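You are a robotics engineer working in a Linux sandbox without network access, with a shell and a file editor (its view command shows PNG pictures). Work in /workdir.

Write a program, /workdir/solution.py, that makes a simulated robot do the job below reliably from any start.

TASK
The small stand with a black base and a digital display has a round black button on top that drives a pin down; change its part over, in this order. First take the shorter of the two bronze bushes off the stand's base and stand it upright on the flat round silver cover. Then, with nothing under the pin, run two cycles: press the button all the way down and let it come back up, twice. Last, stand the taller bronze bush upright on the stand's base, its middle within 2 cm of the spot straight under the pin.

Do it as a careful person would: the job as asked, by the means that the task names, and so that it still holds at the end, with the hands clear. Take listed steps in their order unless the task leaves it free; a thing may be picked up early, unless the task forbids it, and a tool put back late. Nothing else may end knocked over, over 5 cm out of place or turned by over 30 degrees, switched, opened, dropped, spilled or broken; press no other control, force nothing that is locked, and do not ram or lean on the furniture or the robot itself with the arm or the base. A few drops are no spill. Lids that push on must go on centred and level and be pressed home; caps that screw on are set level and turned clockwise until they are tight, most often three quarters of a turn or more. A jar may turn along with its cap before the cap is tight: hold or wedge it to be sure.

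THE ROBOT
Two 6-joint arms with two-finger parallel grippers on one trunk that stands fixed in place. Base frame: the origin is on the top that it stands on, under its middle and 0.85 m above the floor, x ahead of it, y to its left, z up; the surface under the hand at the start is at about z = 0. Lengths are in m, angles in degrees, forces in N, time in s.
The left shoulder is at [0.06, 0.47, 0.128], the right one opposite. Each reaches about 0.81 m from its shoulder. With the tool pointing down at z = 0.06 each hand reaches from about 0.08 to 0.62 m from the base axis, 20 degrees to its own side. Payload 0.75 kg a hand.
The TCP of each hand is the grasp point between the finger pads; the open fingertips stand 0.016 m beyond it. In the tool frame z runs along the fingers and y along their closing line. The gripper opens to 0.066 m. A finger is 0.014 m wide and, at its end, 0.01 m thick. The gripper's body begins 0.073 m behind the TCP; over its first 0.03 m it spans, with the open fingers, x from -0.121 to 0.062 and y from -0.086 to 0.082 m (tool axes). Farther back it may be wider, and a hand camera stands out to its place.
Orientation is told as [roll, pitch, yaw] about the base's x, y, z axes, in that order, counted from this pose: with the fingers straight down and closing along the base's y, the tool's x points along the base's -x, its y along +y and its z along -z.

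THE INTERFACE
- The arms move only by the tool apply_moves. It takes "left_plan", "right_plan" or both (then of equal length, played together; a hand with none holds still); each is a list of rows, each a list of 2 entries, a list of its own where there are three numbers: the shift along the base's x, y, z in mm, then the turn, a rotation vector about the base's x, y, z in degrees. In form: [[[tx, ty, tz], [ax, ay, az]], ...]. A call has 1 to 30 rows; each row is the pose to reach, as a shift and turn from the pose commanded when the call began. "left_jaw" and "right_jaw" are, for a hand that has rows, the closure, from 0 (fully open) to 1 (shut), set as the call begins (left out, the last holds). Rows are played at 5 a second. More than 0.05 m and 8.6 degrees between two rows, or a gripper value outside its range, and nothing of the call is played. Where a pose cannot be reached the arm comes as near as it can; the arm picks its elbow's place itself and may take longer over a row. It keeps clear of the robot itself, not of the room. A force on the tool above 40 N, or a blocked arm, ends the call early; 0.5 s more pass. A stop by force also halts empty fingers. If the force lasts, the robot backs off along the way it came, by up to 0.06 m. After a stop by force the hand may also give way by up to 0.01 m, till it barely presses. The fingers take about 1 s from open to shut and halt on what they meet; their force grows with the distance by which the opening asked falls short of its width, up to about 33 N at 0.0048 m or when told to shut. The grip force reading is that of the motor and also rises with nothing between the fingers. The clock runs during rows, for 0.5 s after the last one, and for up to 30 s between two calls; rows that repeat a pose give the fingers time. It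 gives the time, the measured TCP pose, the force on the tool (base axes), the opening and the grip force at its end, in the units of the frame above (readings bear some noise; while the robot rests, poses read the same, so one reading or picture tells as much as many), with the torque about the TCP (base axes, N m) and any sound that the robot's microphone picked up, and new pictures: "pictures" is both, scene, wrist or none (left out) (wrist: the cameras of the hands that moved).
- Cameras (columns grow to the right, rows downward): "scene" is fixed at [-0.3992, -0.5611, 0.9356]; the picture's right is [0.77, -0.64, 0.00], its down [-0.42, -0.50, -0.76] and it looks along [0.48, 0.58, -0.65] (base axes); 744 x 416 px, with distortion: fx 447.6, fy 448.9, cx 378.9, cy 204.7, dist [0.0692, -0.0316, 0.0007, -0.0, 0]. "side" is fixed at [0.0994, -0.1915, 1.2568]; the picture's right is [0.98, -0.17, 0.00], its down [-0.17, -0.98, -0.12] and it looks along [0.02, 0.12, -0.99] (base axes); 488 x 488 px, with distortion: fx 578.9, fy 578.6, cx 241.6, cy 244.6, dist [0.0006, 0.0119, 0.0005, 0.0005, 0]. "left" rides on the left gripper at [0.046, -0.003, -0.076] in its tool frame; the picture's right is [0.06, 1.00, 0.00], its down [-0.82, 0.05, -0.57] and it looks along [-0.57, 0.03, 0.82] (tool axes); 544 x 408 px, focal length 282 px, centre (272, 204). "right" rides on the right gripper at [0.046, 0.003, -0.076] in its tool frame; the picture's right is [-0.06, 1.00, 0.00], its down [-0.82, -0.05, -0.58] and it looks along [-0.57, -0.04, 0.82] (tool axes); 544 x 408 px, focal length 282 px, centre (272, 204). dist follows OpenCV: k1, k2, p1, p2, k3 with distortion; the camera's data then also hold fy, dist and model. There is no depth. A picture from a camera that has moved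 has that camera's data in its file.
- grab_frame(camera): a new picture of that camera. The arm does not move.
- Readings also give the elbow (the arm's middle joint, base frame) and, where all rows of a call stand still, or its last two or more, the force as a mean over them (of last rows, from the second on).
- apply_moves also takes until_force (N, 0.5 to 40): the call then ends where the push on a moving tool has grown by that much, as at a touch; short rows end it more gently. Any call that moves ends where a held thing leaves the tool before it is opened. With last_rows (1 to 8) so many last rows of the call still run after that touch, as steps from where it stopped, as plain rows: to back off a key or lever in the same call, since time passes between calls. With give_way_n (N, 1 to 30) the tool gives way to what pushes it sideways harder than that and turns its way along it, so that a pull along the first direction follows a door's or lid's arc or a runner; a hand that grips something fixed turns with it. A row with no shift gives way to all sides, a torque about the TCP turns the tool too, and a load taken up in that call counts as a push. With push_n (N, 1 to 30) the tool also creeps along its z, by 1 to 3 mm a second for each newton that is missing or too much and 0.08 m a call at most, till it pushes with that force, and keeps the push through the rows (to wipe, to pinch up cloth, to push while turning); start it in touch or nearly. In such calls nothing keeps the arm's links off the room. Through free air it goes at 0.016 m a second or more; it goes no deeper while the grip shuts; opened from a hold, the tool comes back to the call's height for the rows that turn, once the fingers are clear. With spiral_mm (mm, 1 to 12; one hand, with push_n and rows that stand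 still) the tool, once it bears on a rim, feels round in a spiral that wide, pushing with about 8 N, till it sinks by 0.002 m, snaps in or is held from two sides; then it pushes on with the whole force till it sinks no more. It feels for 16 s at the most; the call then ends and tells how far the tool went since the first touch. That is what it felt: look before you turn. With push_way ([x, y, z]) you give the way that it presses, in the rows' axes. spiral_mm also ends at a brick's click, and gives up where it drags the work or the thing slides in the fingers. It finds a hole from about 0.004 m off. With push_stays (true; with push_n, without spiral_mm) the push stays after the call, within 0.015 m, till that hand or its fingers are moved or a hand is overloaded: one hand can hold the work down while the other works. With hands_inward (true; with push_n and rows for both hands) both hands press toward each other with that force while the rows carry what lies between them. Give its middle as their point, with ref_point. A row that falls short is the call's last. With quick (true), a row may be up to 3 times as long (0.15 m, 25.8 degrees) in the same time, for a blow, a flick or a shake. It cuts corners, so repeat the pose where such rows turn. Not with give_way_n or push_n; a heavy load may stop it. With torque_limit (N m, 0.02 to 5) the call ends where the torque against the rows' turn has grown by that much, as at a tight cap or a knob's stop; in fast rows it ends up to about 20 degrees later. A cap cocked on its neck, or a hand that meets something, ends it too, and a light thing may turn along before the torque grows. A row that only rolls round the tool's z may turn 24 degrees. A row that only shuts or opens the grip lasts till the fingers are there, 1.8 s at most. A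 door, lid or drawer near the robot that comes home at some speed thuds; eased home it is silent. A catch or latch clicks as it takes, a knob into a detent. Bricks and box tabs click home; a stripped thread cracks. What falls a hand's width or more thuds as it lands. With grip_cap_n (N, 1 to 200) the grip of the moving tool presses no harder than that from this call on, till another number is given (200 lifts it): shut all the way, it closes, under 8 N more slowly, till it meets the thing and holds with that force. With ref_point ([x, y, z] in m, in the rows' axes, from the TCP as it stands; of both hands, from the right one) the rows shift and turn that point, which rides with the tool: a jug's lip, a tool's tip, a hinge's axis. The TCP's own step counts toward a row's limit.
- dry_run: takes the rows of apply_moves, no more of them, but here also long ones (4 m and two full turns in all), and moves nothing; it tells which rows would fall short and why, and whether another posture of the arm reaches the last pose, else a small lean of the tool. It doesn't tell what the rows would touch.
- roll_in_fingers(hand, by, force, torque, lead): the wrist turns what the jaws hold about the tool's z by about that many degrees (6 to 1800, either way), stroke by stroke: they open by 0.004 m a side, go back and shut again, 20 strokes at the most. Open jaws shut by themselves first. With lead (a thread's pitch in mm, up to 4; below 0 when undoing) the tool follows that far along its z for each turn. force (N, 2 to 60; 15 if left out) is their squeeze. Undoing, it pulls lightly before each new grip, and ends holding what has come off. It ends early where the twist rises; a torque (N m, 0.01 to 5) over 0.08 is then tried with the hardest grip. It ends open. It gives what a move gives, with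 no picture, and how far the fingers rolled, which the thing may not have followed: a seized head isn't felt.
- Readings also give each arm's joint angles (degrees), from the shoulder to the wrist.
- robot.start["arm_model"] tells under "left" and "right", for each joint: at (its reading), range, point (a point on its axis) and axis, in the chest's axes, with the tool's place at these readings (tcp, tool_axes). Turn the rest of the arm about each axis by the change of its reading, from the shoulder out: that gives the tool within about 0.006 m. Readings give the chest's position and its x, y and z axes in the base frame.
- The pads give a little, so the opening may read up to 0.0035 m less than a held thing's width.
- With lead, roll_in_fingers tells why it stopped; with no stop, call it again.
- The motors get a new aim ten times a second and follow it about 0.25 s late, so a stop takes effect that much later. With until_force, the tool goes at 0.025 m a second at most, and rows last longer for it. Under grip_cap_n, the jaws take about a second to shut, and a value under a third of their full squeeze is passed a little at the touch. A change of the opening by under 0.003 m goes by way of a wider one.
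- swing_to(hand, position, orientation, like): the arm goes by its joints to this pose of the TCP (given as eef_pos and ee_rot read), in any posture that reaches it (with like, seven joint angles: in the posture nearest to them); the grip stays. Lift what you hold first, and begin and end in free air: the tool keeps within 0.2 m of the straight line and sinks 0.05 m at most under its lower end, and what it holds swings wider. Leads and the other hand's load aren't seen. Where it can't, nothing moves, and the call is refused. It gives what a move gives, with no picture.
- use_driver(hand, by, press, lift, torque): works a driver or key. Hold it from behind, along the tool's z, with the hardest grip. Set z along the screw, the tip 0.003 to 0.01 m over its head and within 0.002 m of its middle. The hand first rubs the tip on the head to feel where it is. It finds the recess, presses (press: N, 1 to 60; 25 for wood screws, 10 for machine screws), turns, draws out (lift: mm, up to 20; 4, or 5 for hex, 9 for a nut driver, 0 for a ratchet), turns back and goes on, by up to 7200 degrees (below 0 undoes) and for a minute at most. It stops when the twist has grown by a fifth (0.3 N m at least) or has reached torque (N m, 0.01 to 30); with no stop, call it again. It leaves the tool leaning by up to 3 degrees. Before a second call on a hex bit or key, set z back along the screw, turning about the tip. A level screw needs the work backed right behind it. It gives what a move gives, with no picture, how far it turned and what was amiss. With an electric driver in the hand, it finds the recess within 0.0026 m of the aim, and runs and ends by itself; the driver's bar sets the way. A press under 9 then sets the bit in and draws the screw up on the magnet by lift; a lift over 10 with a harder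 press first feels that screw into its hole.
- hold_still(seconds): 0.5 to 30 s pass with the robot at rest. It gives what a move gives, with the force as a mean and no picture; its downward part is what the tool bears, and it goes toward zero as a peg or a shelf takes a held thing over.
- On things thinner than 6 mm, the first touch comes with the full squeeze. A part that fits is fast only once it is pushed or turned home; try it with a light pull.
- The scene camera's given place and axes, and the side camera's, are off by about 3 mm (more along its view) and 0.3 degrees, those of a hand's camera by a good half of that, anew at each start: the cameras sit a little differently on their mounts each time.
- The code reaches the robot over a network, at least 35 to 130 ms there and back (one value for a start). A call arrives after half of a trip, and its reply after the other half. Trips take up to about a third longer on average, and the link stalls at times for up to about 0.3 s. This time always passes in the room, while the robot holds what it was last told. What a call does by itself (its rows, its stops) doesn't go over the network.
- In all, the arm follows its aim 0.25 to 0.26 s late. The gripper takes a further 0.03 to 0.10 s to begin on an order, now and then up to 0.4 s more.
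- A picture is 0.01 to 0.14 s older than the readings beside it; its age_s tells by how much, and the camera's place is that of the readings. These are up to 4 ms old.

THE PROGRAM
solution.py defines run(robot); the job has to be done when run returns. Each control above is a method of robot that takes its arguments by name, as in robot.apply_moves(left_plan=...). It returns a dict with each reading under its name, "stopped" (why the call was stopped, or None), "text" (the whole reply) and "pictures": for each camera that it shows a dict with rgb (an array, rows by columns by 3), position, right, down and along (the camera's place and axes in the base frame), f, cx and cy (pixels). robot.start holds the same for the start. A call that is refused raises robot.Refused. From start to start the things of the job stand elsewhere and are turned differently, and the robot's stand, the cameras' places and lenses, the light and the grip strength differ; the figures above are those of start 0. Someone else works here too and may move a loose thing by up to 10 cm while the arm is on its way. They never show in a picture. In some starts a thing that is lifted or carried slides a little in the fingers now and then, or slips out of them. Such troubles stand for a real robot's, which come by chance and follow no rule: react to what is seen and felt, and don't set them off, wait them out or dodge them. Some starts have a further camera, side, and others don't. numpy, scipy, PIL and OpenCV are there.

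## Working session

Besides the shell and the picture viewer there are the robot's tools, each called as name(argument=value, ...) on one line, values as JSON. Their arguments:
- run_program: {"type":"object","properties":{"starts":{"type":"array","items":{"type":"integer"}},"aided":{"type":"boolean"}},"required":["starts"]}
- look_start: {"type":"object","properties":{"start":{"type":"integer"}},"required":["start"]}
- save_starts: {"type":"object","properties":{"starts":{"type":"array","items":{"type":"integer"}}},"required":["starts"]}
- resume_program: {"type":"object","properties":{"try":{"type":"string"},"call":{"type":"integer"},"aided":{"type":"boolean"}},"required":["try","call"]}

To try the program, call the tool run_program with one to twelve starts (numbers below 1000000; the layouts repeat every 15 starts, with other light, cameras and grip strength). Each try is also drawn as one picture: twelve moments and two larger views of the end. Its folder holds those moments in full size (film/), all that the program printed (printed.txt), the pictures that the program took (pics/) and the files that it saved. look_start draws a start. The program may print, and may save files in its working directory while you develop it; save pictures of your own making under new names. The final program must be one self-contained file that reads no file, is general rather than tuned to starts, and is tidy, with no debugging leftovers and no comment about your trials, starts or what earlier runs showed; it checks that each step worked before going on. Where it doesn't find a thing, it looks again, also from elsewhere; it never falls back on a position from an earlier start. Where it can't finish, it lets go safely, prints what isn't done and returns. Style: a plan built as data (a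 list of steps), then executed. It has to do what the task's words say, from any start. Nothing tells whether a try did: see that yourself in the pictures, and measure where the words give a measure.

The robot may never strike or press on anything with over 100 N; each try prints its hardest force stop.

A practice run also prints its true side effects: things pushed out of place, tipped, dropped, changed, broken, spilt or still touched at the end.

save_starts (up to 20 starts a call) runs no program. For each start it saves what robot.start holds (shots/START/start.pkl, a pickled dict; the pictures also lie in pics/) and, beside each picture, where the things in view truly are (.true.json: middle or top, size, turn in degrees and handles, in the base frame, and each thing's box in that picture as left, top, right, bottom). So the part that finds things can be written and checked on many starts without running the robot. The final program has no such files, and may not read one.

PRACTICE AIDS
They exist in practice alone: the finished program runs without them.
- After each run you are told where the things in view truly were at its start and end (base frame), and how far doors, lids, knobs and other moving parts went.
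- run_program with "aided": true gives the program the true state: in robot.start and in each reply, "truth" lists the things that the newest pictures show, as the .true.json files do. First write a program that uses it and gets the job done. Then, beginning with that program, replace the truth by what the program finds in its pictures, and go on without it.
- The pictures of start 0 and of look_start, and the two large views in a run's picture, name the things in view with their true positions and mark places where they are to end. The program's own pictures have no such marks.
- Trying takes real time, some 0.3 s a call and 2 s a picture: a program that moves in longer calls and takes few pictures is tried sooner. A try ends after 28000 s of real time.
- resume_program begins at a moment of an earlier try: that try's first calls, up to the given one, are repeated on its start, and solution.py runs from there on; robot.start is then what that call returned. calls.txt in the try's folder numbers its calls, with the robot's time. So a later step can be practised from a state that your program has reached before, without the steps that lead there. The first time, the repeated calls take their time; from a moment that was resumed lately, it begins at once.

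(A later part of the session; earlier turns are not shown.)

View /workdir/runs/021_start1/film.png

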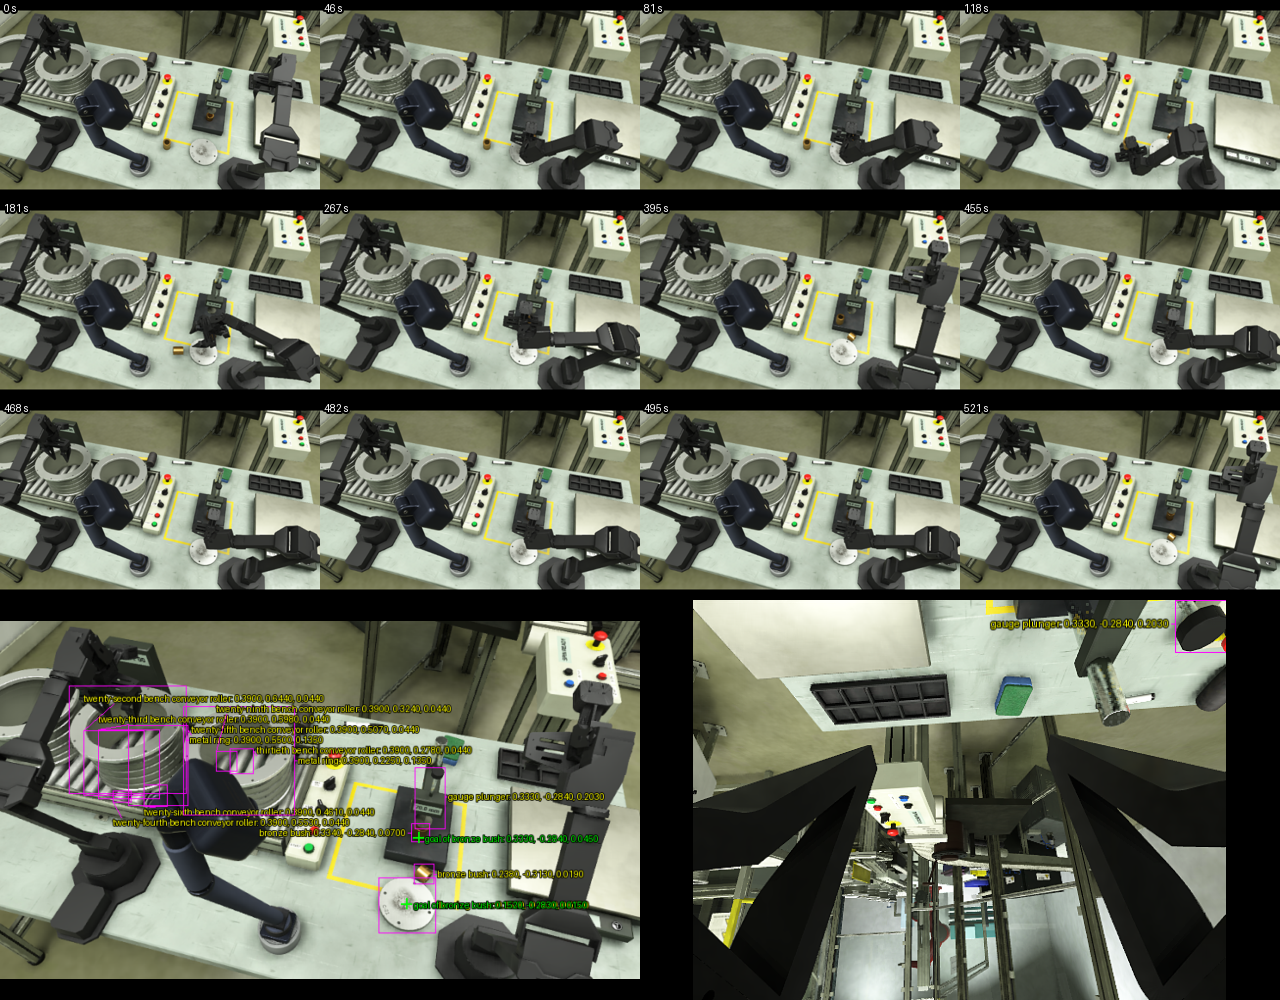

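```bash
cd /workdir; wc -l src/*.py; cat src/a_geometry.py src/b_arm.py
```

```text
  247 src/a_geometry.py
  269 src/b_arm.py
  179 src/c_vision.py
  121 src/c_world.py
  178 src/d_planner.py
  448 src/e_job.py
 1442 total
"""Change the part over on the height gauge.

The fixed cameras find the stand, the cover and the two bushes. The hand comes
in leaning, so that it passes under the gauge's head, and its own camera
measures where it truly is before each grasp, press and release.
Lengths are in metres and angles in degrees; a pose is a 4 x 4 matrix.
"""
import copy
import functools
import itertools
from collections import namedtuple

import cv2
import numpy as np
from scipy.spatial.transform import Rotation


class Trouble(Exception):
    """A step did not go as it should."""


# ------------------------------------------------------------------ geometry

def turn(axis, degrees):
    """Rotation matrices about a coordinate axis (0, 1 or 2)."""
    angle = np.radians(degrees)
    i, j = (axis + 1) % 3, (axis + 2) % 3
    matrix = np.zeros(np.shape(angle) + (3, 3))
    matrix[..., axis, axis] = 1
    matrix[..., i, i] = matrix[..., j, j] = np.cos(angle)
    matrix[..., j, i] = np.sin(angle)
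    matrix[..., i, j] = -np.sin(angle)
    return matrix


def pose(position=(0, 0, 0), rotation=np.eye(3)):
    position = np.asarray(position, float)
    matrix = np.zeros(position.shape[:-1] + (4, 4))
    matrix[..., :3, :3], matrix[..., :3, 3], matrix[..., 3, 3] = rotation, position, 1
    return matrix


def nudge(steps):
    """The poses of shifts and turns [x, y, z, rotation vector]."""
    return pose(steps[..., :3], Rotation.from_rotvec(steps[..., 3:], degrees=True).as_matrix())


def row_between(base, aim):
    """The robot's row, in millimetres and degrees, that leads from one pose to another."""
    rotation = Rotation.from_matrix(aim[:3, :3] @ base[:3, :3].T).as_rotvec(degrees=True)
    return [(1000 * (aim[:3, 3] - base[:3, 3])).tolist(), rotation.tolist()]


def carry(frame, points):
    """Points given in a frame, as seen from outside it."""
    return points @ np.swapaxes(frame[..., :3, :3], -1, -2) + frame[..., None, :3, 3]


def unit(vectors):
    return vectors / np.maximum(np.linalg.norm(vectors, axis=-1, keepdims=True), 1e-12)


def wrap(degrees):
    return (degrees + 180) % 360 - 180


def apart(first, second):
    """Distance over the bench between two poses."""
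    return np.linalg.norm(first[:2, 3] - second[:2, 3])


def tilt(frame):
    """The angle between a frame's z axis and the vertical."""
    return np.degrees(np.arccos(min(abs(frame[2, 2]), 1)))


def hand_pose(ways):
    """Poses of waypoints [x, y, z, heading, lean]; lean 0 is fingers down, 90 level."""
    ways = np.asarray(ways, float)
    return pose(ways[..., :3], turn(2, ways[..., 3]) @ turn(1, 180 - ways[..., 4]))


def waypoint(hand):
    """The waypoint nearest to a hand's pose."""
    heading = np.degrees(np.arctan2(-hand[0, 1], hand[1, 1]))
    fingers = turn(2, -heading) @ hand[:3, 2]
    return np.r_[hand[:3, 3], heading, np.degrees(np.arctan2(fingers[0], -fingers[2]))]


def shifted(way, back=0.0, up=0.0, lean=0.0):
    """Waypoints drawn back against their heading, raised and leant further."""
    x, y, z, heading, leaning = np.moveaxis(way, -1, 0)
    angle = np.radians(heading)
    return np.stack([x - back * np.cos(angle), y - back * np.sin(angle), z + up, heading, leaning + lean], -1)


def withdrawn(way, distance):
    """Waypoints drawn back along the fingers."""
    lean = np.radians(way[..., 4])
    return shifted(way, distance * np.sin(lean), distance * np.cos(lean))


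def densify(ways, step=0.02, degrees=5.0):
    """The waypoints with others between them, no more than a step apart."""
    dense = [ways[0]]
    for start, end in zip(ways, ways[1:]):
        shift, swing = (np.linalg.norm(part, axis=-1).max() for part in np.split(end - start, [3], -1))
        dense.extend(np.linspace(start, end, int(np.ceil(max(shift / step, swing / degrees, 1))) + 1)[1:])
    return np.array(dense)


def joint_path(postures):
    """The postures with others between them, a few degrees apart."""
    dense = [postures[0]]
    for start, end in zip(postures, postures[1:]):
        change = np.abs(end - start)
        dense.extend(np.linspace(start, end, int(max(change.sum() / 6, change[:3].sum() / 3)) + 2)[1:])
    return np.array(dense)


class Estimate:
    """Six small errors that are learnt as the job goes on, with a square root of their covariance."""

    def __init__(self, doubts):
        self.value, self.root = np.zeros(6), np.diag(doubts)

    def loosen(self, doubts):
        self.root = np.linalg.cholesky(self.root @ self.root.T + np.diag(doubts) ** 2)

    def learn(self, step, narrowing):
        self.value, self.root = self.value + self.root @ step, self.root @ narrowing


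class Solid(namedtuple("Solid", "frame half round margin")):
    """A box or a cylinder about its frame's z, and the room to leave around it."""

    def moved(self, frame):
        return self._replace(frame=frame @ self.frame)

    def local(self, points):
        return (points - self.frame[:3, 3]) @ self.frame[:3, :3]

    def distance(self, points):
        local = np.abs(self.local(points))
        if self.round:
            local = np.stack([np.hypot(local[..., 0], local[..., 1]), local[..., 2]], -1)
        beyond = local - (self.half[1:] if self.round else self.half)
        return np.linalg.norm(np.maximum(beyond, 0), axis=-1) + np.minimum(beyond.max(-1), 0)

    def hides(self, eye, points):
        """Which of the points lie behind this solid, as seen from the eye."""
        eye = self.local(eye)
        rays = self.local(points) - eye + 1e-12
        ends = np.sort([(side * self.half - eye) / rays for side in (-1, 1)], axis=0)
        enter, leave = ends[0].max(-1), ends[1].min(-1)
        if self.round:
            square = (rays[..., :2] ** 2).sum(-1)
            middle = -(rays[..., :2] @ eye[:2]) / square
            chord = middle ** 2 - (eye[:2] @ eye[:2] - self.half[0] ** 2) / square
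            reach = np.sign(chord) * np.sqrt(np.abs(chord))
            enter, leave = np.maximum(enter, middle - reach), np.minimum(leave, middle + reach)
        return (np.minimum(leave, 1) - np.maximum(enter, 0)) * np.linalg.norm(rays, axis=-1) > 0.003

    def silhouette(self, eye, spacing):
        """Points of the outline that the eye sees, with directions along it and out of it."""
        eye, axes, half = self.local(eye), np.eye(3), self.half
        lines, found = [], [np.zeros((0, 9))]
        if self.round:
            facing = np.degrees(np.arctan2(eye[1], eye[0]))
            spread = np.degrees(np.arccos(half[0] / max(np.hypot(*eye[:2]), half[0])))
            lines = [(out, 2) for out in turn(2, [facing - spread, facing + spread])[..., 0]]
            rim = turn(2, np.arange(0, 360, np.degrees(spacing / half[0])))
            for end in (-1, 1):
                arc = rim[(rim[..., 0] @ eye > half[0]) != (end * eye[2] > half[2])]
                out = arc[..., 0] + end * axes[2]
                found.append(np.c_[half * out, arc[..., 1], out])
        else:
            for axis, a, b in itertools.product(range(3), (-1, 1), (-1, 1)):
                i, j = (axis + 1) % 3, (axis + 2) % 3
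                if (a * eye[i] > half[i]) != (b * eye[j] > half[j]):
                    lines.append((a * axes[i] + b * axes[j], axis))
        for out, axis in lines:
            count = int(2 * half[axis] / spacing)
            steps = spacing * (np.arange(count) - (count - 1) / 2)[:, None]
            found.append(np.c_[half * out + steps * axes[axis], np.tile([*axes[axis], *out], (count, 1))])
        points, along, out = (part @ self.frame[:3, :3].T for part in np.hsplit(np.vstack(found), 3))
        return points + self.frame[:3, 3], along, out


def box(x, y, z, margin=0.025):
    spans = np.array([x, y, z], float)
    return Solid(pose(spans.mean(1)), np.abs(spans[:, 1] - spans[:, 0]) / 2, False, margin)


def post(x, y, z, radius, margin=0.025):
    return box((x - radius, x + radius), (y - radius, y + radius), z, margin)._replace(round=True)


def rod(start, end, radius, margin=0.025):
    start, end = np.asarray(start, float), np.asarray(end, float)
    along = unit(end - start)
    across = unit(np.cross(along, np.eye(3)[np.argmin(np.abs(along))]))
    frame = pose((start + end) / 2, np.stack([across, np.cross(along, across), along], 1))
    return Solid(frame, np.array([radius, radius, np.linalg.norm(end - start) / 2]), True, margin)


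# -------------------------------------------------------------------- shapes

BUSH_RADIUS, BUSH_HEIGHT = 0.0195, {"short": 0.032, "tall": 0.05}
COVER_RADIUS, COVER_TOP = 0.07, 0.012
BASE_TOP, BUTTON_TOP, STROKE = 0.045, 0.309, 0.07

# A thing is a list of parts. The outline of each part with a weight is sought by its tone.
Part = namedtuple("Part", "name solid tone weight", defaults=(0, 0))
LIGHT, DARK, BRONZE, SILVER, GREEN = range(5)
BASE = box((-0.066, 0.162), (-0.0786, 0.0786), (0, BASE_TOP), 0.014)
DISPLAY = box((-0.0187, -0.0173), (-0.0333, 0.0333), (0.178, 0.204), 0.018)
SHAPES = {
    # The stand counts from the bench under its pin; x runs from the display to the column.
    "stand": [Part("base", BASE, DARK, 1),
              Part("column", post(0.124, 0, (BASE_TOP, 0.285), 0.014, 0.018)),
              Part("bracket", box((0.017, 0.14), (-0.018, 0.018), (0.177, 0.205), 0.018)),
              Part("head", box((-0.0173, 0.017), (-0.0385, 0.0385), (0.1625, 0.2225), 0.018), DARK, 0.5),
              Part("display", DISPLAY, LIGHT, 3),
              Part("foot", post(0, 0, (0.116, 0.122), 0.022, 0.01), LIGHT, 0.5),
              Part("pin", post(0, 0, (0.122, 0.297), 0.004, 0.018)),
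              Part("button", post(0, 0, (0.297, BUTTON_TOP), 0.0135, 0.018), DARK, 1)],
    "cover": [Part("cover", post(0, 0, (0, COVER_TOP), COVER_RADIUS, 0.014)),
              Part("face", post(0, 0, (COVER_TOP, COVER_TOP), COVER_RADIUS - 0.001), SILVER, 1)],
    # A bush counts from its middle; the chamfer at its foot does not show.
    **{name: [Part(name, post(0, 0, (0.0015 - height / 2, height / 2), BUSH_RADIUS, 0.02), BRONZE, 1),
              *(Part("bore", post(0, 0, (end, end), 0.013), DARK, 0.7) for end in (-height / 2, height / 2))]
       for name, height in BUSH_HEIGHT.items()},
}
GREEN_BUTTON = [Part("green button", post(0, 0, (0.062, 0.071), 0.012), GREEN, 1)]
# The control box, its buttons and switches, and the conveyor with its rings count from that button.
GEAR = [box((x, 1), (y, 1), (0, top), margin) for x, y, top, margin in
        ((-0.034, -0.036, 0.061, 0.018), (-0.013, -0.013, 0.072, 0.03), (0.1, -0.02, 0.088, 0.03),
         (0.28, -0.02, 0.108, 0.03), (-0.005, 0.056, 0.105, 0.025), (0.036, 0.17, 0.21, 0.025),
         (0.07, 0.115, 0.21, 0.025), (0.12, 0.09, 0.21, 0.025))]
BENCH = box((-1, 1), (-1.5, 1.5), (-1, 0), 0.01)
# The robot's own camera mast stands at the origin, and so tells how a camera truly sits.
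MAST = [Part("foot", post(0, 0, (0, 0.033), 0.053, 0.02), DARK, 1),
        Part("plate", box((-0.036, 0.036), (-0.036, 0.036), (0.043, 0.058), 0.02), DARK, 1),
        Part("collar", post(0, 0, (0.058, 0.085), 0.03)),
        Part("pole", rod((0, 0, 0.09), (-0.16, 0, 0.58), 0.017)),
        Part("camera", box((-0.18, -0.05), (-0.08, 0.08), (0.58, 0.76)))]


# ---------------------------------------------------------------------- arms

OPEN = 0.066


@functools.lru_cache
def hand_spheres(opening):
    """Spheres [x, y, z, radius] in the tool frame that fill the gripper and wrist."""
    spheres = [(0.051, 0, -0.085, 0.011), (0.028, 0, -0.092, 0.008), (0, 0, -0.12, 0.031),
               (0, 0, -0.16, 0.034), (0, 0, -0.2, 0.036), (-0.028, 0, -0.097, 0.012), (-0.05, 0, -0.125, 0.014)]
    for across in (-0.016, 0, 0.016):
        spheres += [(x, across, z, 0.007) for x, z in
                    ((-0.102, -0.1), (-0.113, -0.117), (-0.085, -0.108), (-0.094, -0.125), (-0.075, -0.128))]
    for side in (-1, 1):
        spheres += [(0, side * (opening / 2 + 0.004), 0.011, 0.005)]
        for edge in (-1, 1):
            spheres += [(edge * x, side * (opening / 2 + y), z, radius) for x, y, z, radius in
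                        ((0.004, 0.005, -0.005, 0.006), (0.009, 0.01, -0.023, 0.008),
                         (0.016, 0.017, -0.046, 0.011), (0.01, 0.017, -0.066, 0.011))]
            spheres += [(edge * 0.01, side * y, -0.086, 0.013) for y in (0.011, 0.031, 0.051, 0.071)]
    return np.array(spheres)


def finger_corners(opening):
    """For each finger, points in the tool frame whose hull holds what the hand's camera sees of it."""
    corners = np.array([(0.006, -0.001, 0.018), (-0.005, -0.001, 0.018), (-0.03, -0.001, -0.06),
                        (0.016, 0.03, -0.02), (0.022, 0.08, -0.04), (-0.03, 0.1, -0.06)]) + [0, opening / 2, 0]
    return corners, corners * [1, -1, 1]


class Arm:
    """One arm: its kinematics and its moves."""

    FINGERS_DOWN = np.diag([-1.0, 1.0, -1.0])
    # Postures, as joint angles of the right arm. The wrist bends one way at rest and the
    # other way when it is ready for low work.
    REST = np.array([[0, -35, 80, 0, 100, 0], [0, -25, 80, 0, 100, 0]])
    READY = np.array([[101, -28, 112, 106, -83, -98], [96, -18, 97, 118, -83, -106],
                      [110, -20, 108, 116, -100, -87]])
    LOOKOUTS = np.array([[85, -22, 88, 0, 120, 0], [55, -28, 88, 0, 118, 0]])
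    # By about so much each joint may truly stand off its reading, and that may change in a small move.
    OFFSET = np.array([1.4, 0.8, 0.8, 2.5, 2.3, 3.0])
    DRIFT = np.array([0.15, 0.2, 0.2, 0.25, 0.25, 0.3])

    def __init__(self, robot, side):
        self.robot, self.side, self.reading = robot, side, robot.start
        model = robot.start["arm_model"][side]
        points = np.array(model["point"])
        upper, fore = points[3] - points[1], points[5] - points[3]
        self.shoulder = points[1] + robot.start["chest position"]
        self.lengths = [np.linalg.norm(v) for v in (upper, fore, model["tcp"] - points[5])]
        self.crook = np.degrees(np.arctan2(upper[0], upper[2])) - model["at"][1]
        self.mirror = np.sign(model["axis"][0][2]) ** np.array([1, 0, 0, 1, 0, 1])
        self.limits = np.delete(model["range"], 2, 0)
        self.aimed, self.moving = self.joints(), np.zeros(6)
        self.bend, self.parked = 1, True
        self.offsets, self.measured_at = Estimate(self.OFFSET), self.joints()

    def read(self, name):
        return self.reading[f"{self.side}_{name}"]

    def joints(self):
        return np.delete(self.read("joint angles"), 2) * self.mirror

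    def read_pose(self):
        rotation = Rotation.from_euler("xyz", self.read("ee_rot"), degrees=True).as_matrix()
        return pose(self.read("eef_pos"), rotation @ self.FINGERS_DOWN)

    def pose(self, offsets=None):
        """Where the hand truly is, by these offsets of the joints or by the ones learnt so far."""
        joints, offsets = self.joints(), self.offsets.value if offsets is None else offsets
        return self.read_pose() @ np.linalg.inv(self.forward(joints)[2]) @ self.forward(joints + offsets)[2]

    def drift(self):
        """Trust the learnt offsets the less, the farther the arm has moved since they were measured."""
        moved, self.measured_at = np.linalg.norm(self.joints() - self.measured_at), self.joints()
        self.offsets.loosen(self.DRIFT * min(1 + moved / 40, 3))

    def holds(self):
        return abs(self.read("opening") - 2 * BUSH_RADIUS) < 0.012

    def imagined(self, bend):
        """This arm for planning, as it would begin with its wrist bent this way."""
        if bend == self.bend and not self.parked:
            return self
        arm = copy.copy(self)
        arm.bend = bend
        arm.aimed = arm.hub()
        return arm

    def hub(self):
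        """The high posture at which work with the wrist bent this way begins and ends."""
        return (self.REST if self.bend > 0 else self.READY)[0] * self.mirror

    def way(self, joints=None):
        """The waypoint of these joint angles, or the one that the hand is aimed at."""
        return waypoint(self.forward((self.aimed if joints is None else joints) + self.offsets.value)[2])

    def forward(self, joints):
        """The elbow, the wrist and the tool's pose at these joint angles."""
        q = np.moveaxis(joints, -1, 0)
        swivel = turn(2, q[0])
        forearm = swivel @ turn(1, q[1] + q[2])
        tool = forearm @ turn(2, q[3]) @ turn(1, q[4]) @ turn(2, q[5])
        elbow = self.shoulder + self.lengths[0] * (swivel @ turn(1, q[1] + self.crook))[..., 2]
        wrist = elbow + self.lengths[1] * forearm[..., 2]
        return elbow, wrist, pose(wrist + self.lengths[2] * tool[..., 2], tool)

    def inverse(self, poses):
        """Joint angles for tool poses; not a number where they are out of reach."""
        upper, fore, tool = self.lengths
        x, y, z = np.moveaxis(poses[..., :3, 3] - tool * poses[..., :3, 2] - self.shoulder, -1, 0)
        span = np.sqrt(x * x + y * y + z * z)
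        span = np.where((span > 0.05) & (span < upper + fore - 0.002), span, np.nan)
        swivel, slope = np.degrees([np.arctan2(y, x), np.arctan2(np.hypot(x, y), z)])
        raised, dropped = [np.degrees(np.arccos((a * a + span * span - b * b) / (2 * a * span)))
                           for a, b in ((upper, fore), (fore, upper))]
        forearm = turn(2, swivel) @ turn(1, slope + dropped)
        wrist = self.bend * np.swapaxes(forearm, -1, -2) @ poses[..., :3, :3]
        angles = np.degrees([np.arctan2(wrist[..., 1, 2], wrist[..., 0, 2]),
                             self.bend * np.arccos(np.clip(self.bend * wrist[..., 2, 2], -1, 1)),
                             np.arctan2(wrist[..., 2, 1], -wrist[..., 2, 0])])
        return np.stack([swivel, slope - raised - self.crook, raised + dropped + self.crook, *angles], -1)

    def solve(self, ways):
        return self.inverse(hand_pose(ways)) - self.offsets.value

    def ease(self, joints):
        """1 or more where a path keeps well off the arm's limits, 0 or less where it fails."""
        play = np.minimum(joints - self.limits[:, 0], self.limits[:, 1] - joints).min(-1)
        bent_wrist, bent_elbow = np.abs(joints[..., 4]), joints[..., 2] - self.crook
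        slopes = np.radians([joints[..., 1] + self.crook, joints[..., 1] + joints[..., 2]])
        outward = self.lengths[0] * np.sin(slopes[0]) + self.lengths[1] * np.sin(slopes[1])
        ease = np.min([play / 15, (bent_wrist - 6) / 20, (bent_elbow - 15) / 30, outward / 0.06], (0, 1))
        jumps = np.abs(np.diff(joints, axis=0)).max((0, -1), initial=0) > 40
        return np.where(np.isnan(ease) | jumps, -1.0, ease)

    def spheres(self, joints, opening, load=None):
        """Centres and radii of spheres that fill the arm, and a load given in the tool frame."""
        elbow, wrist, tool = self.forward(joints + self.offsets.value)
        hand = hand_spheres(opening) if load is None else np.vstack([hand_spheres(opening), load])
        links = [elbow + share * (wrist - elbow) for share in np.linspace(0, 0.88, 8)]
        links += [elbow + share * (self.shoulder - elbow) for share in (0.2, 0.4, 0.6)]
        radii = np.r_[hand[:, 3], [0.05] * 7, 0.04, [0.035] * 3]
        return np.concatenate([carry(tool, hand[:, :3]), np.stack(links, -2)], -2), radii

    def commanded(self, joints, moving):
        """The pose to command so that the soft joints come to rest at these angles.

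        Each joint sags under the weight it bears, and trails by its friction.
        """
        elbow, wrist, tool = self.forward(joints)
        weight = tool[:3, 3] - 0.1 * tool[:3, 2]
        swivel = turn(2, joints[0])
        forearm = swivel @ turn(1, joints[1] + joints[2]) @ turn(2, joints[3])
        lever = [-np.cross(axis, weight - point)[2] for axis, point in
                 ((swivel[:, 1], self.shoulder), (forearm[:, 2], wrist), (forearm[:, 1], wrist))]
        sag = np.array([0, 2.7 * lever[0], 0.3, 4 * lever[1], 3 * lever[2], 0])
        lag = np.array([0.22, 0.35 + 1.5 * abs(lever[0]), 0.45, 0.22, 0.22, 0.22])
        return self.forward(joints - sag + lag * moving)[2]

    def course(self, path):
        """Pairs of joint angles and the way each joint last moved, a row apart at most, along a path."""
        course, last = [np.array([self.aimed, self.moving])], self.aimed
        for joints in path:
            changed = np.abs(joints - last) > 0.15
            state = np.array([joints, np.where(changed, np.sign(joints - last), course[-1][1])])
            last = np.where(changed, joints, last)
            shift, swing = np.linalg.norm(row_between(self.commanded(*course[-1]), self.commanded(*state)), axis=1)
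            course.extend(np.linspace(course[-1], state, int(max(shift / 45, swing / 8)) + 2)[1:])
        return np.array(course[1:])

    def rows(self, course):
        base = self.commanded(self.aimed, self.moving)
        return [row_between(base, self.commanded(*state)) for state in course]

    def through(self, ways, step):
        """Waypoints a step apart, from where the hand is aimed through the given ones."""
        start = self.way()
        start[3] = ways[0][3] + wrap(start[3] - ways[0][3])
        return densify([start, *ways], step, min(4.5, 300 * step))

    def may_follow(self, path):
        """Whether the robot's own check lets the arm follow a path of joint angles."""
        course = self.course(path)
        rows = self.rows(course[np.unique(np.linspace(0, len(course) - 1, 30).astype(int))])
        try:
            return "short" not in self.robot.dry_run(**{f"{self.side}_plan": rows})["text"]
        except self.robot.Refused:
            return False

    def send(self, rows, **options):
        self.reading = self.robot.apply_moves(**{f"{self.side}_plan": rows}, **options)
        if self.reading["stopped"]:
            self.take_stock()
            self.moving = np.zeros(6)
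            raise Trouble(f"the {self.side} hand was {self.reading['stopped']}")

    def take_stock(self):
        """Count the next move from where the arm has got to."""
        self.aimed = self.inverse(self.read_pose())

    def follow(self, path):
        course = self.course(path)
        for part in np.array_split(course, int(np.ceil(len(course) / 29))):
            rows = self.rows(part)
            self.aimed, self.moving = part[-1]
            self.send(rows + rows[-1:])

    def go(self, *ways, step=0.02, touching=False):
        """Move through the waypoints; returns by how much the hand is off the last one."""
        path = self.solve(self.through(ways, step))
        if np.isnan(path).any() or np.abs(np.diff([self.aimed, *path], axis=0)).max() > 60:
            raise Trouble(f"the {self.side} hand cannot reach that far")
        self.follow(np.vstack([joint_path([self.aimed, path[0]])[1:-1], path[1:]]))
        miss = self.pose()[:3, 3] - ways[-1][:3]
        if not touching:
            self.take_stock()
        return miss

    def creep(self, way):
        """Go to a waypoint in steps too short to build up force, and settle there."""
        for step in self.through([way], 0.01)[1:]:
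            miss = np.linalg.norm(self.go(step, step=0.01))
            if miss > 0.006:
                miss = np.linalg.norm(self.go(step))
            if miss > 0.006:
                raise Trouble(f"something is in the way of the {self.side} hand")
        for _ in range(2):
            if miss > 0.002:
                miss = np.linalg.norm(self.go(way))

    def lower(self, way, firmness):
        """Go down until something bears the hand; returns how far above the waypoint that is.

        The hand is borne once it trails its aim by the firmness more than it did on the way.
        """
        lags = []
        for depth in np.arange(-0.004, 0.024, 0.003):
            lags.append(self.go(shifted(way, 0, -depth), step=0.008, touching=True)[2])
            if lags[-1] - min(lags) > firmness:
                break
        there = self.inverse(self.read_pose())
        easing, self.aimed = self.rows([(there, self.moving)]), there
        self.send(easing)
        return lags[-1] - depth

    def set_jaws(self, opening):
        if abs(self.read("opening") - opening) > 0.003:
            self.send([[[0, 0, 0], [0, 0, 0]]] * 7, **{f"{self.side}_jaw": 1 - opening / OPEN})

    def swing(self, postures):
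        """Go by the joints to the first of these postures that the robot accepts."""
        for joints in postures * self.mirror:
            aim = self.forward(joints)[2]
            angles = Rotation.from_matrix(aim[:3, :3] @ self.FINGERS_DOWN).as_euler("xyz", degrees=True)
            try:
                self.reading = self.robot.swing_to(
                    hand=self.side, position=aim[:3, 3].tolist(), orientation=angles.tolist(),
                    like=np.insert(joints * self.mirror, 2, 0).tolist())
            except self.robot.Refused:
                continue
            self.bend, self.moving = int(np.sign(self.joints()[4])), np.sign(joints - self.aimed)
            self.take_stock()
            if not self.reading["stopped"] and np.abs(self.joints() - joints).max() < 10:
                return
        raise Trouble(f"the {self.side} arm did not finish its swing")
```

```bash
cd /workdir; cat src/c_world.py src/d_planner.py
```

```text
# --------------------------------------------------------------------- world

FIXED_CAMERA_DOUBT = np.array([0.003, 0.003, 0.005, 0.3, 0.3, 0.3])
EXACT = np.zeros(6)
CLEAR = {"stand": 0.45, "cover": 0.55, "short": 0.4, "tall": 0.4}    # least scores of a sighting


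def level_doubt(shift, spin=0.0):
    return np.array([shift, shift, 0, 0, 0, spin])


def weight_of(sighting):
    return sighting.score * sighting.seen ** 0.5


class World:
    """Where the things of the job are, as far as the cameras have told."""

    def __init__(self):
        self.places = {}
        self.lost = set(SHAPES)
        self.neighbours = []

    def solids(self, without=()):
        """All that an arm has to keep clear of."""
        things = [part.solid.moved(frame) for name, frame in self.places.items() for part in SHAPES[name]
                  if name not in without and part.name not in without and part.solid.half.all()]
        return [part.solid for part in MAST] + things

    def support(self, point):
        """The height of the surface under a point."""
        for name, height in (("stand", BASE_TOP), ("cover", COVER_TOP)):
            if name in self.places:
                if SHAPES[name][0].solid.moved(self.places[name]).distance(np.r_[point[:2], 0.005]) < 0:
                    return height
        return 0.0

    def rested(self, name, point, axis=None):
        """The pose of a bush at rest under a point: upright, or lying with its axis at this heading."""
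        if axis is None:
            return pose([*point[:2], self.support(point) + BUSH_HEIGHT[name] / 2])
        return pose([*point[:2], self.support(point) + BUSH_RADIUS], turn(2, axis) @ turn(1, 90))

    def guesses(self, name, view):
        """The points at which a bush would be if it were one of the bronze patches of a view."""
        eye, points = view.frame[:3, 3], []
        others = [self.places[other][:3, 3] for other in BUSH_HEIGHT
                  if other != name and other in self.places and other not in self.lost]
        for ray in unit(np.reshape(view.bronze_rays(), (-1, 3))):
            if ray[2] < -0.1 and all(np.linalg.norm(np.cross(ray, other - eye)) > 0.03 for other in others):
                for level in (0.0, COVER_TOP, BASE_TOP):
                    point = eye + ray * (level + BUSH_HEIGHT[name] / 2 - eye[2]) / ray[2]
                    if self.support(point) == level and -0.15 < point[0] < 0.65 and abs(point[1]) < 0.55:
                        points.append(point)
        if name not in self.places:      # at first the shorter bush is the one on the stand
            points = [point for point in points if (point[2] > BASE_TOP) == (name == "short")]
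        return points

    def search(self, name, view, blockers):
        """Fits of a thing anywhere in a view."""
        def refine(frame, shift, spin):
            if view.carrier:
                return fit(view, SHAPES[name], frame, level_doubt(2.5 * shift, spin), 1, blockers, 800, 10)
            return fit(view, SHAPES[name], frame, level_doubt(shift, spin), 0, blockers, 200, 3)

        if name in BUSH_HEIGHT:
            fits = []
            for point in self.guesses(name, view):
                fits.append(refine(self.rested(name, point), 0.008, 0))
                if name in self.places and fits[-1].score < 0.75:
                    fits += [refine(self.rested(name, point, axis), 0.008, 15) for axis in range(0, 180, 45)]
            return fits
        middle, doubt = ((0.35, [0.06, 0.2, 0, 0, 0, 12]) if name == "stand" else (0.12, [0.11, 0.22, 0, 0, 0, 0]))
        wide = fit(view, SHAPES[name], pose((middle, 0, 0)), doubt, count=4000)
        if view.carrier and name in self.places:
            wide = fit(view, SHAPES[name], self.places[name], level_doubt(0.05), 1, blockers, 4000, 14)
        return [refine(wide.frame, 0.004, doubt[5] / 8)]

    def locate(self, name, views):
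        """Look for a thing where it was, then anywhere; returns whether it was seen.

        If its place is out of sight, it is taken to have stayed there.
        """
        if name != "stand" and "stand" not in self.places:
            return False
        place, blockers, fits = self.places.get(name), self.solids([name, *self.lost]), []
        if name not in self.lost:
            fits = [fit(view, SHAPES[name], place, level_doubt(0.005), 0, blockers, 150, 3) for view in views]
            best = max(fits, key=weight_of)
            if best.score > 0.65 and best.seen > 0.6 and apart(best.frame, place) > 0.008:
                self.places[name] = best.frame
            if any(f.score >= CLEAR[name] and f.seen >= 0.3 for f in fits):
                return True
        hidden = fits and max(f.seen for f in fits) < 0.7
        if hidden and name == "stand":
            return False
        found = [f for view in views for f in self.search(name, view, blockers)
                 if f.score >= CLEAR[name] and f.seen >= 0.3 and not (hidden and apart(f.frame, place) > 0.15)]
        if found:
            best = max(found, key=weight_of).frame
            middle = np.mean([f.frame[:2, 3] for f in found if apart(f.frame, best) < 0.015], 0)
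            self.places[name] = pose([*middle, best[2, 3]], best[:3, :3])
            self.lost.discard(name)
        elif not hidden:
            self.lost.add(name)
        return bool(found)

    def note_neighbours(self, views):
        """Keep out of the strips beside the stand, where the bench's other gear is.

        The green button of the control box tells how near that is; without it, it is taken to
        touch the stand.
        """
        x, y = self.places["stand"][:2, 3]
        fits = [fit(view, GREEN_BUTTON, pose((x - 0.125, y + 0.25, 0)), [0.025, 0.1, 0, 0, 0, 0], count=3000, blur=3)
                for view in views]
        buttons = [f.frame[:3, 3] for f in fits if f.score > 0.6 and f.frame[1, 3] > y + 0.1]
        button = pose(min(buttons, key=lambda point: point[1], default=(x - 0.125, y + 0.115, 0)))
        self.neighbours = [solid.moved(button) for solid in GEAR] + [box((x - 0.15, 1), (-1, y - 0.2), (0, 0.062))]


# ------------------------------------------------------------------ planning

# Ways to hold a bush: how wide the fingers come in, how far beyond the TCP its axis lies, how high
# over its foot they grip, the hand's leans, and the degrees between the headings that are tried.
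Style = namedtuple("Style", "opening depth height leans spacing")
# The first lean passes under the stand's head, yet keeps the hand's camera off the bench.
FIRM = Style(OPEN, 0.0, {"short": 0.021, "tall": 0.031}, (63, 55, 45, 30, 10, -35), 10)
# A pinch with the fingertips is for tight corners.
PINCH = Style(0.051, 0.009, {"short": 0.028, "tall": 0.031}, (70, 66, 62, 55, 48, 40, 33, -10, -20, -30, -40), 5)
PRESS_LEAN = 50
FINGERTIP = np.array([0.006, 0, 0.016])          # the edge of the shut fingers that presses
LEAST_ROOM = 0.15


class Grip(namedtuple("Grip", "arm name style lean")):
    """An arm's grip on a bush, which is upright when the hand has this lean."""

    def hold(self):
        """The pose of the bush in the tool frame."""
        tips = (FINGERTIP[2] - self.style.depth) * np.cos(np.radians(self.lean))
        height = max(self.style.height[self.name], 0.011 + tips) - BUSH_HEIGHT[self.name] / 2
        return pose([0, 0, self.style.depth]) @ np.linalg.inv(hand_pose([0, 0, height, 0, self.lean]))

    def ways(self, frame):
        """The waypoints at which the hand would have this grip on a bush in this pose."""
        if tilt(frame) < 45:
            return holding_way(frame, self.hold(), np.arange(-180, 180, self.style.spacing), self.lean)
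        axis = np.degrees(np.arctan2(frame[1, 2], frame[0, 2]))
        return holding_way(frame, self.hold(), wrap(axis + np.array([0, 180])), self.lean - np.copysign(90, self.lean))

    def open_lane(self, way):
        """The way in with open fingers: a far look, a near look, there."""
        return [shifted(withdrawn(way, 0.115), lean=-10 * (way[..., 4] > 40)), withdrawn(way, 0.06), way]

    def loaded_lane(self, way):
        """The way in with the bush: a far look, a near look, just above."""
        if self.style is PINCH:
            return [withdrawn(way, distance) for distance in (0.115, 0.06, 0.02)]
        share = np.sin(np.radians(way[..., 4])) / np.sin(np.radians(FIRM.leans[0]))
        return [shifted(way, 0.11 * share, 0.11 - 0.078 * abs(share)),
                shifted(way, 0.055 * share, 0.055 - 0.038 * abs(share)), shifted(way, 0, 0.01)]

    def room(self, way, solids):
        """The clearance of both lanes."""
        return np.minimum(clearance(self.arm, self.open_lane(way), solids, opening=self.style.opening),
                          clearance(self.arm, self.loaded_lane(way), solids, load_spheres(self.name, self.hold())))


def press_lane(stand, heading):
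    """The way in to the button: a look, behind and above, just above, pressed home."""
    way = holding_way(stand @ pose([0, 0, BUTTON_TOP]), pose(FINGERTIP), heading, PRESS_LEAN)
    return [shifted(way, 0.11, -0.055), shifted(way, 0.06, 0.02), shifted(way, 0, 0.02),
            shifted(way, 0, -STROKE)]


def holding_way(frame, hold, heading, lean):
    """The waypoints at which the hand brings the origin of the hold to that of the frame."""
    way = np.stack(np.broadcast_arrays(*frame[:3, 3], heading, lean), -1)
    way[..., :3] -= hand_pose(way)[..., :3, :3] @ hold[:3, 3]
    return way


def load_spheres(name, hold):
    """Spheres along the rims of a held bush."""
    ring = (BUSH_RADIUS - 0.004) * turn(2, np.arange(0, 360, 45))[..., 0]
    rims = np.vstack([ring + [0, 0, end * (BUSH_HEIGHT[name] / 2 - 0.007)] for end in (-1, 1)])
    return np.c_[carry(hold, rims), np.full(len(rims), 0.003)]


def path_room(arm, joints, solids, load=None, opening=OPEN):
    """The least share of its margin that a path of joint angles leaves to any solid or limit, up to 1."""
    least = np.minimum(arm.ease(joints), 1.0)
    centres, radii = arm.spheres(np.nan_to_num(joints), opening if load is None else 2 * BUSH_RADIUS, load)
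    for solid in solids:
        if np.any(least > 0):
            least = np.minimum(least, (solid.distance(centres) - radii).min((0, -1)) / solid.margin)
    return least


def clearance(arm, ways, solids, load=None, opening=OPEN):
    """The same through waypoints; each may be an array of them, for as many paths."""
    return path_room(arm, arm.solve(densify(ways)), solids, load, opening)


def detours(arm, start, end, loaded):
    """Paths between two postures that stray ever more: of the level hand and of the joints by turns."""
    random, first, last = np.random.default_rng(0), arm.way(start), arm.way(end)
    for boldness in np.linspace(0, 1, 200) ** 0.5:
        change = np.r_[last[:3] - first[:3], wrap(last[3] - first[3]), last[4] - first[4]]
        if abs(change[3]) > 90 and random.random() < min(boldness, 0.5):
            change[3] -= np.copysign(360, change[3])
        shares = np.sort(random.random(2))[:, None]
        strays = random.normal(size=(2, 5)) * [0.1, 0.1, 0.16, 50, 0 if loaded else 25] * boldness
        strays[:, 2] = np.abs(strays[:, 2])
        path = arm.solve(densify([first, *(first + shares * change + strays), first + change]))
        if arm.ease(np.vstack([start, path, end])) > 0:
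            yield joint_path([start, *path, end])
        strays = (random.normal(size=(2, 6)) * [25, 15, 20, 35, 25, 35] - [0, 15, 15, 0, 0, 0]) * boldness
        path = joint_path([start, *(start + shares * (end - start) + strays), end])
        ups = arm.forward(path)[2][:, 2, :3]
        if (path[:, 4] * arm.bend > 0).all() and not (loaded and (ups @ ups[-1]).min() < 0.85):
            yield path


def routes(arm, start, end, solids, load=None):
    """Passable paths between two postures: roomy and direct ones first, then tight ones."""
    wanted, tight = 0.9 * min(path_room(arm, np.array([joints]), solids, load) for joints in (start, end)), []
    for path in detours(arm, start, end, load is not None):
        room = path_room(arm, path[::2], solids, load)
        if room >= max(wanted, 0.05):
            yield path
        elif room >= 0.5:
            tight.append((room, path))
    yield from (path for _, path in sorted(tight, key=lambda entry: -entry[0]))


Site = namedtuple("Site", "merit room way joints")
Leg = namedtuple("Leg", "merit grip pick put target")


class Planner:
    """Chooses the grip and the headings with which to move one bush."""

    def __init__(self, solids, failures):
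        self.solids, self.failures, self.known = solids, failures, {}

    def sites(self, grip, frame):
        """The ways in which a grip can take or leave the bush at a pose."""
        arm, ways = grip.arm, grip.ways(frame)
        ways = ways[arm.ease(arm.solve([ways])) >= LEAST_ROOM]
        ways = ways[clearance(arm, [ways], self.solids, opening=grip.style.opening) >= LEAST_ROOM]
        for way, room in zip(ways, grip.room(ways, self.solids) if len(ways) else []):
            failed = sum(np.all(np.abs(way - other) < [0.02, 0.02, 0.02, 15, 5]) for other in self.failures)
            joints = arm.solve([way])
            yield Site(room + 0.05 * min(arm.ease(joints), 2) - abs(way[3]) / 900 - 0.25 * failed, room, way, joints)

    def roomy(self, grip, frame, need):
        """Those that leave the room needed, best first."""
        key = (id(grip), frame.tobytes())
            self.known[key] = sorted(self.sites(grip, frame), key=lambda site: -site.merit)
        return [site for site in self.known[key] if site.room >= need]

    def direct(self, grips, start, targets, need):
        """Legs from the start to one of the targets, best first; with no start the bush is held."""
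        legs = []
        for grip in grips:
            picks = [Site(1, 1, None, grip.arm.aimed)] if start is None else self.roomy(grip, start, need)
            for index, target in enumerate(targets if picks else []):
                puts = self.roomy(grip, target, need)
                cost = 0.15 * (index > 0) + 0.1 * (grip.arm.parked + (grip.arm.bend > 0) + (grip.lean < 20))
                for pick, put in itertools.product(picks, puts):
                    twist = max(np.abs(pick.joints - put.joints).max() - 60, 0) / 400
                    merit = min(pick.merit, put.merit + 0.1) + 0.1 * (pick.merit + put.merit) - cost - twist
                    legs.append(Leg(merit, grip, pick.way, put.way, target))
                if puts and puts[0].room > 0.7:
                    break
            if any(leg.merit > 0.95 for leg in legs):
                break
        return sorted(legs, key=lambda leg: -leg.merit)

    def legs(self, grips, start, targets, onward_grips, stopovers):
        """Legs toward the targets: direct ones, else to a stopover from which another grip goes on.

        Pinches and tight places are tried only after firm grips with room to spare.
        """
        onward = [grip for grip in onward_grips
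                  if grip.style is FIRM and any(self.roomy(grip, target, 0.4) for target in targets[:2])]
        for pinches, need in ((False, 0.5), (True, 0.5), (True, 0.3), (True, LEAST_ROOM)):
            allowed = [grip for grip in grips if pinches or grip.style is FIRM]
            if start is not None:
                allowed = [grip for grip in allowed if self.roomy(grip, start, need)]
            yield from self.direct(allowed, start, targets, need)[:4]
            for stopover in stopovers if allowed else []:
                if not targets or any(self.roomy(grip, stopover, 0.7) for grip in onward):
                    yield from self.direct(allowed, start, [stopover], need)[:1]
```

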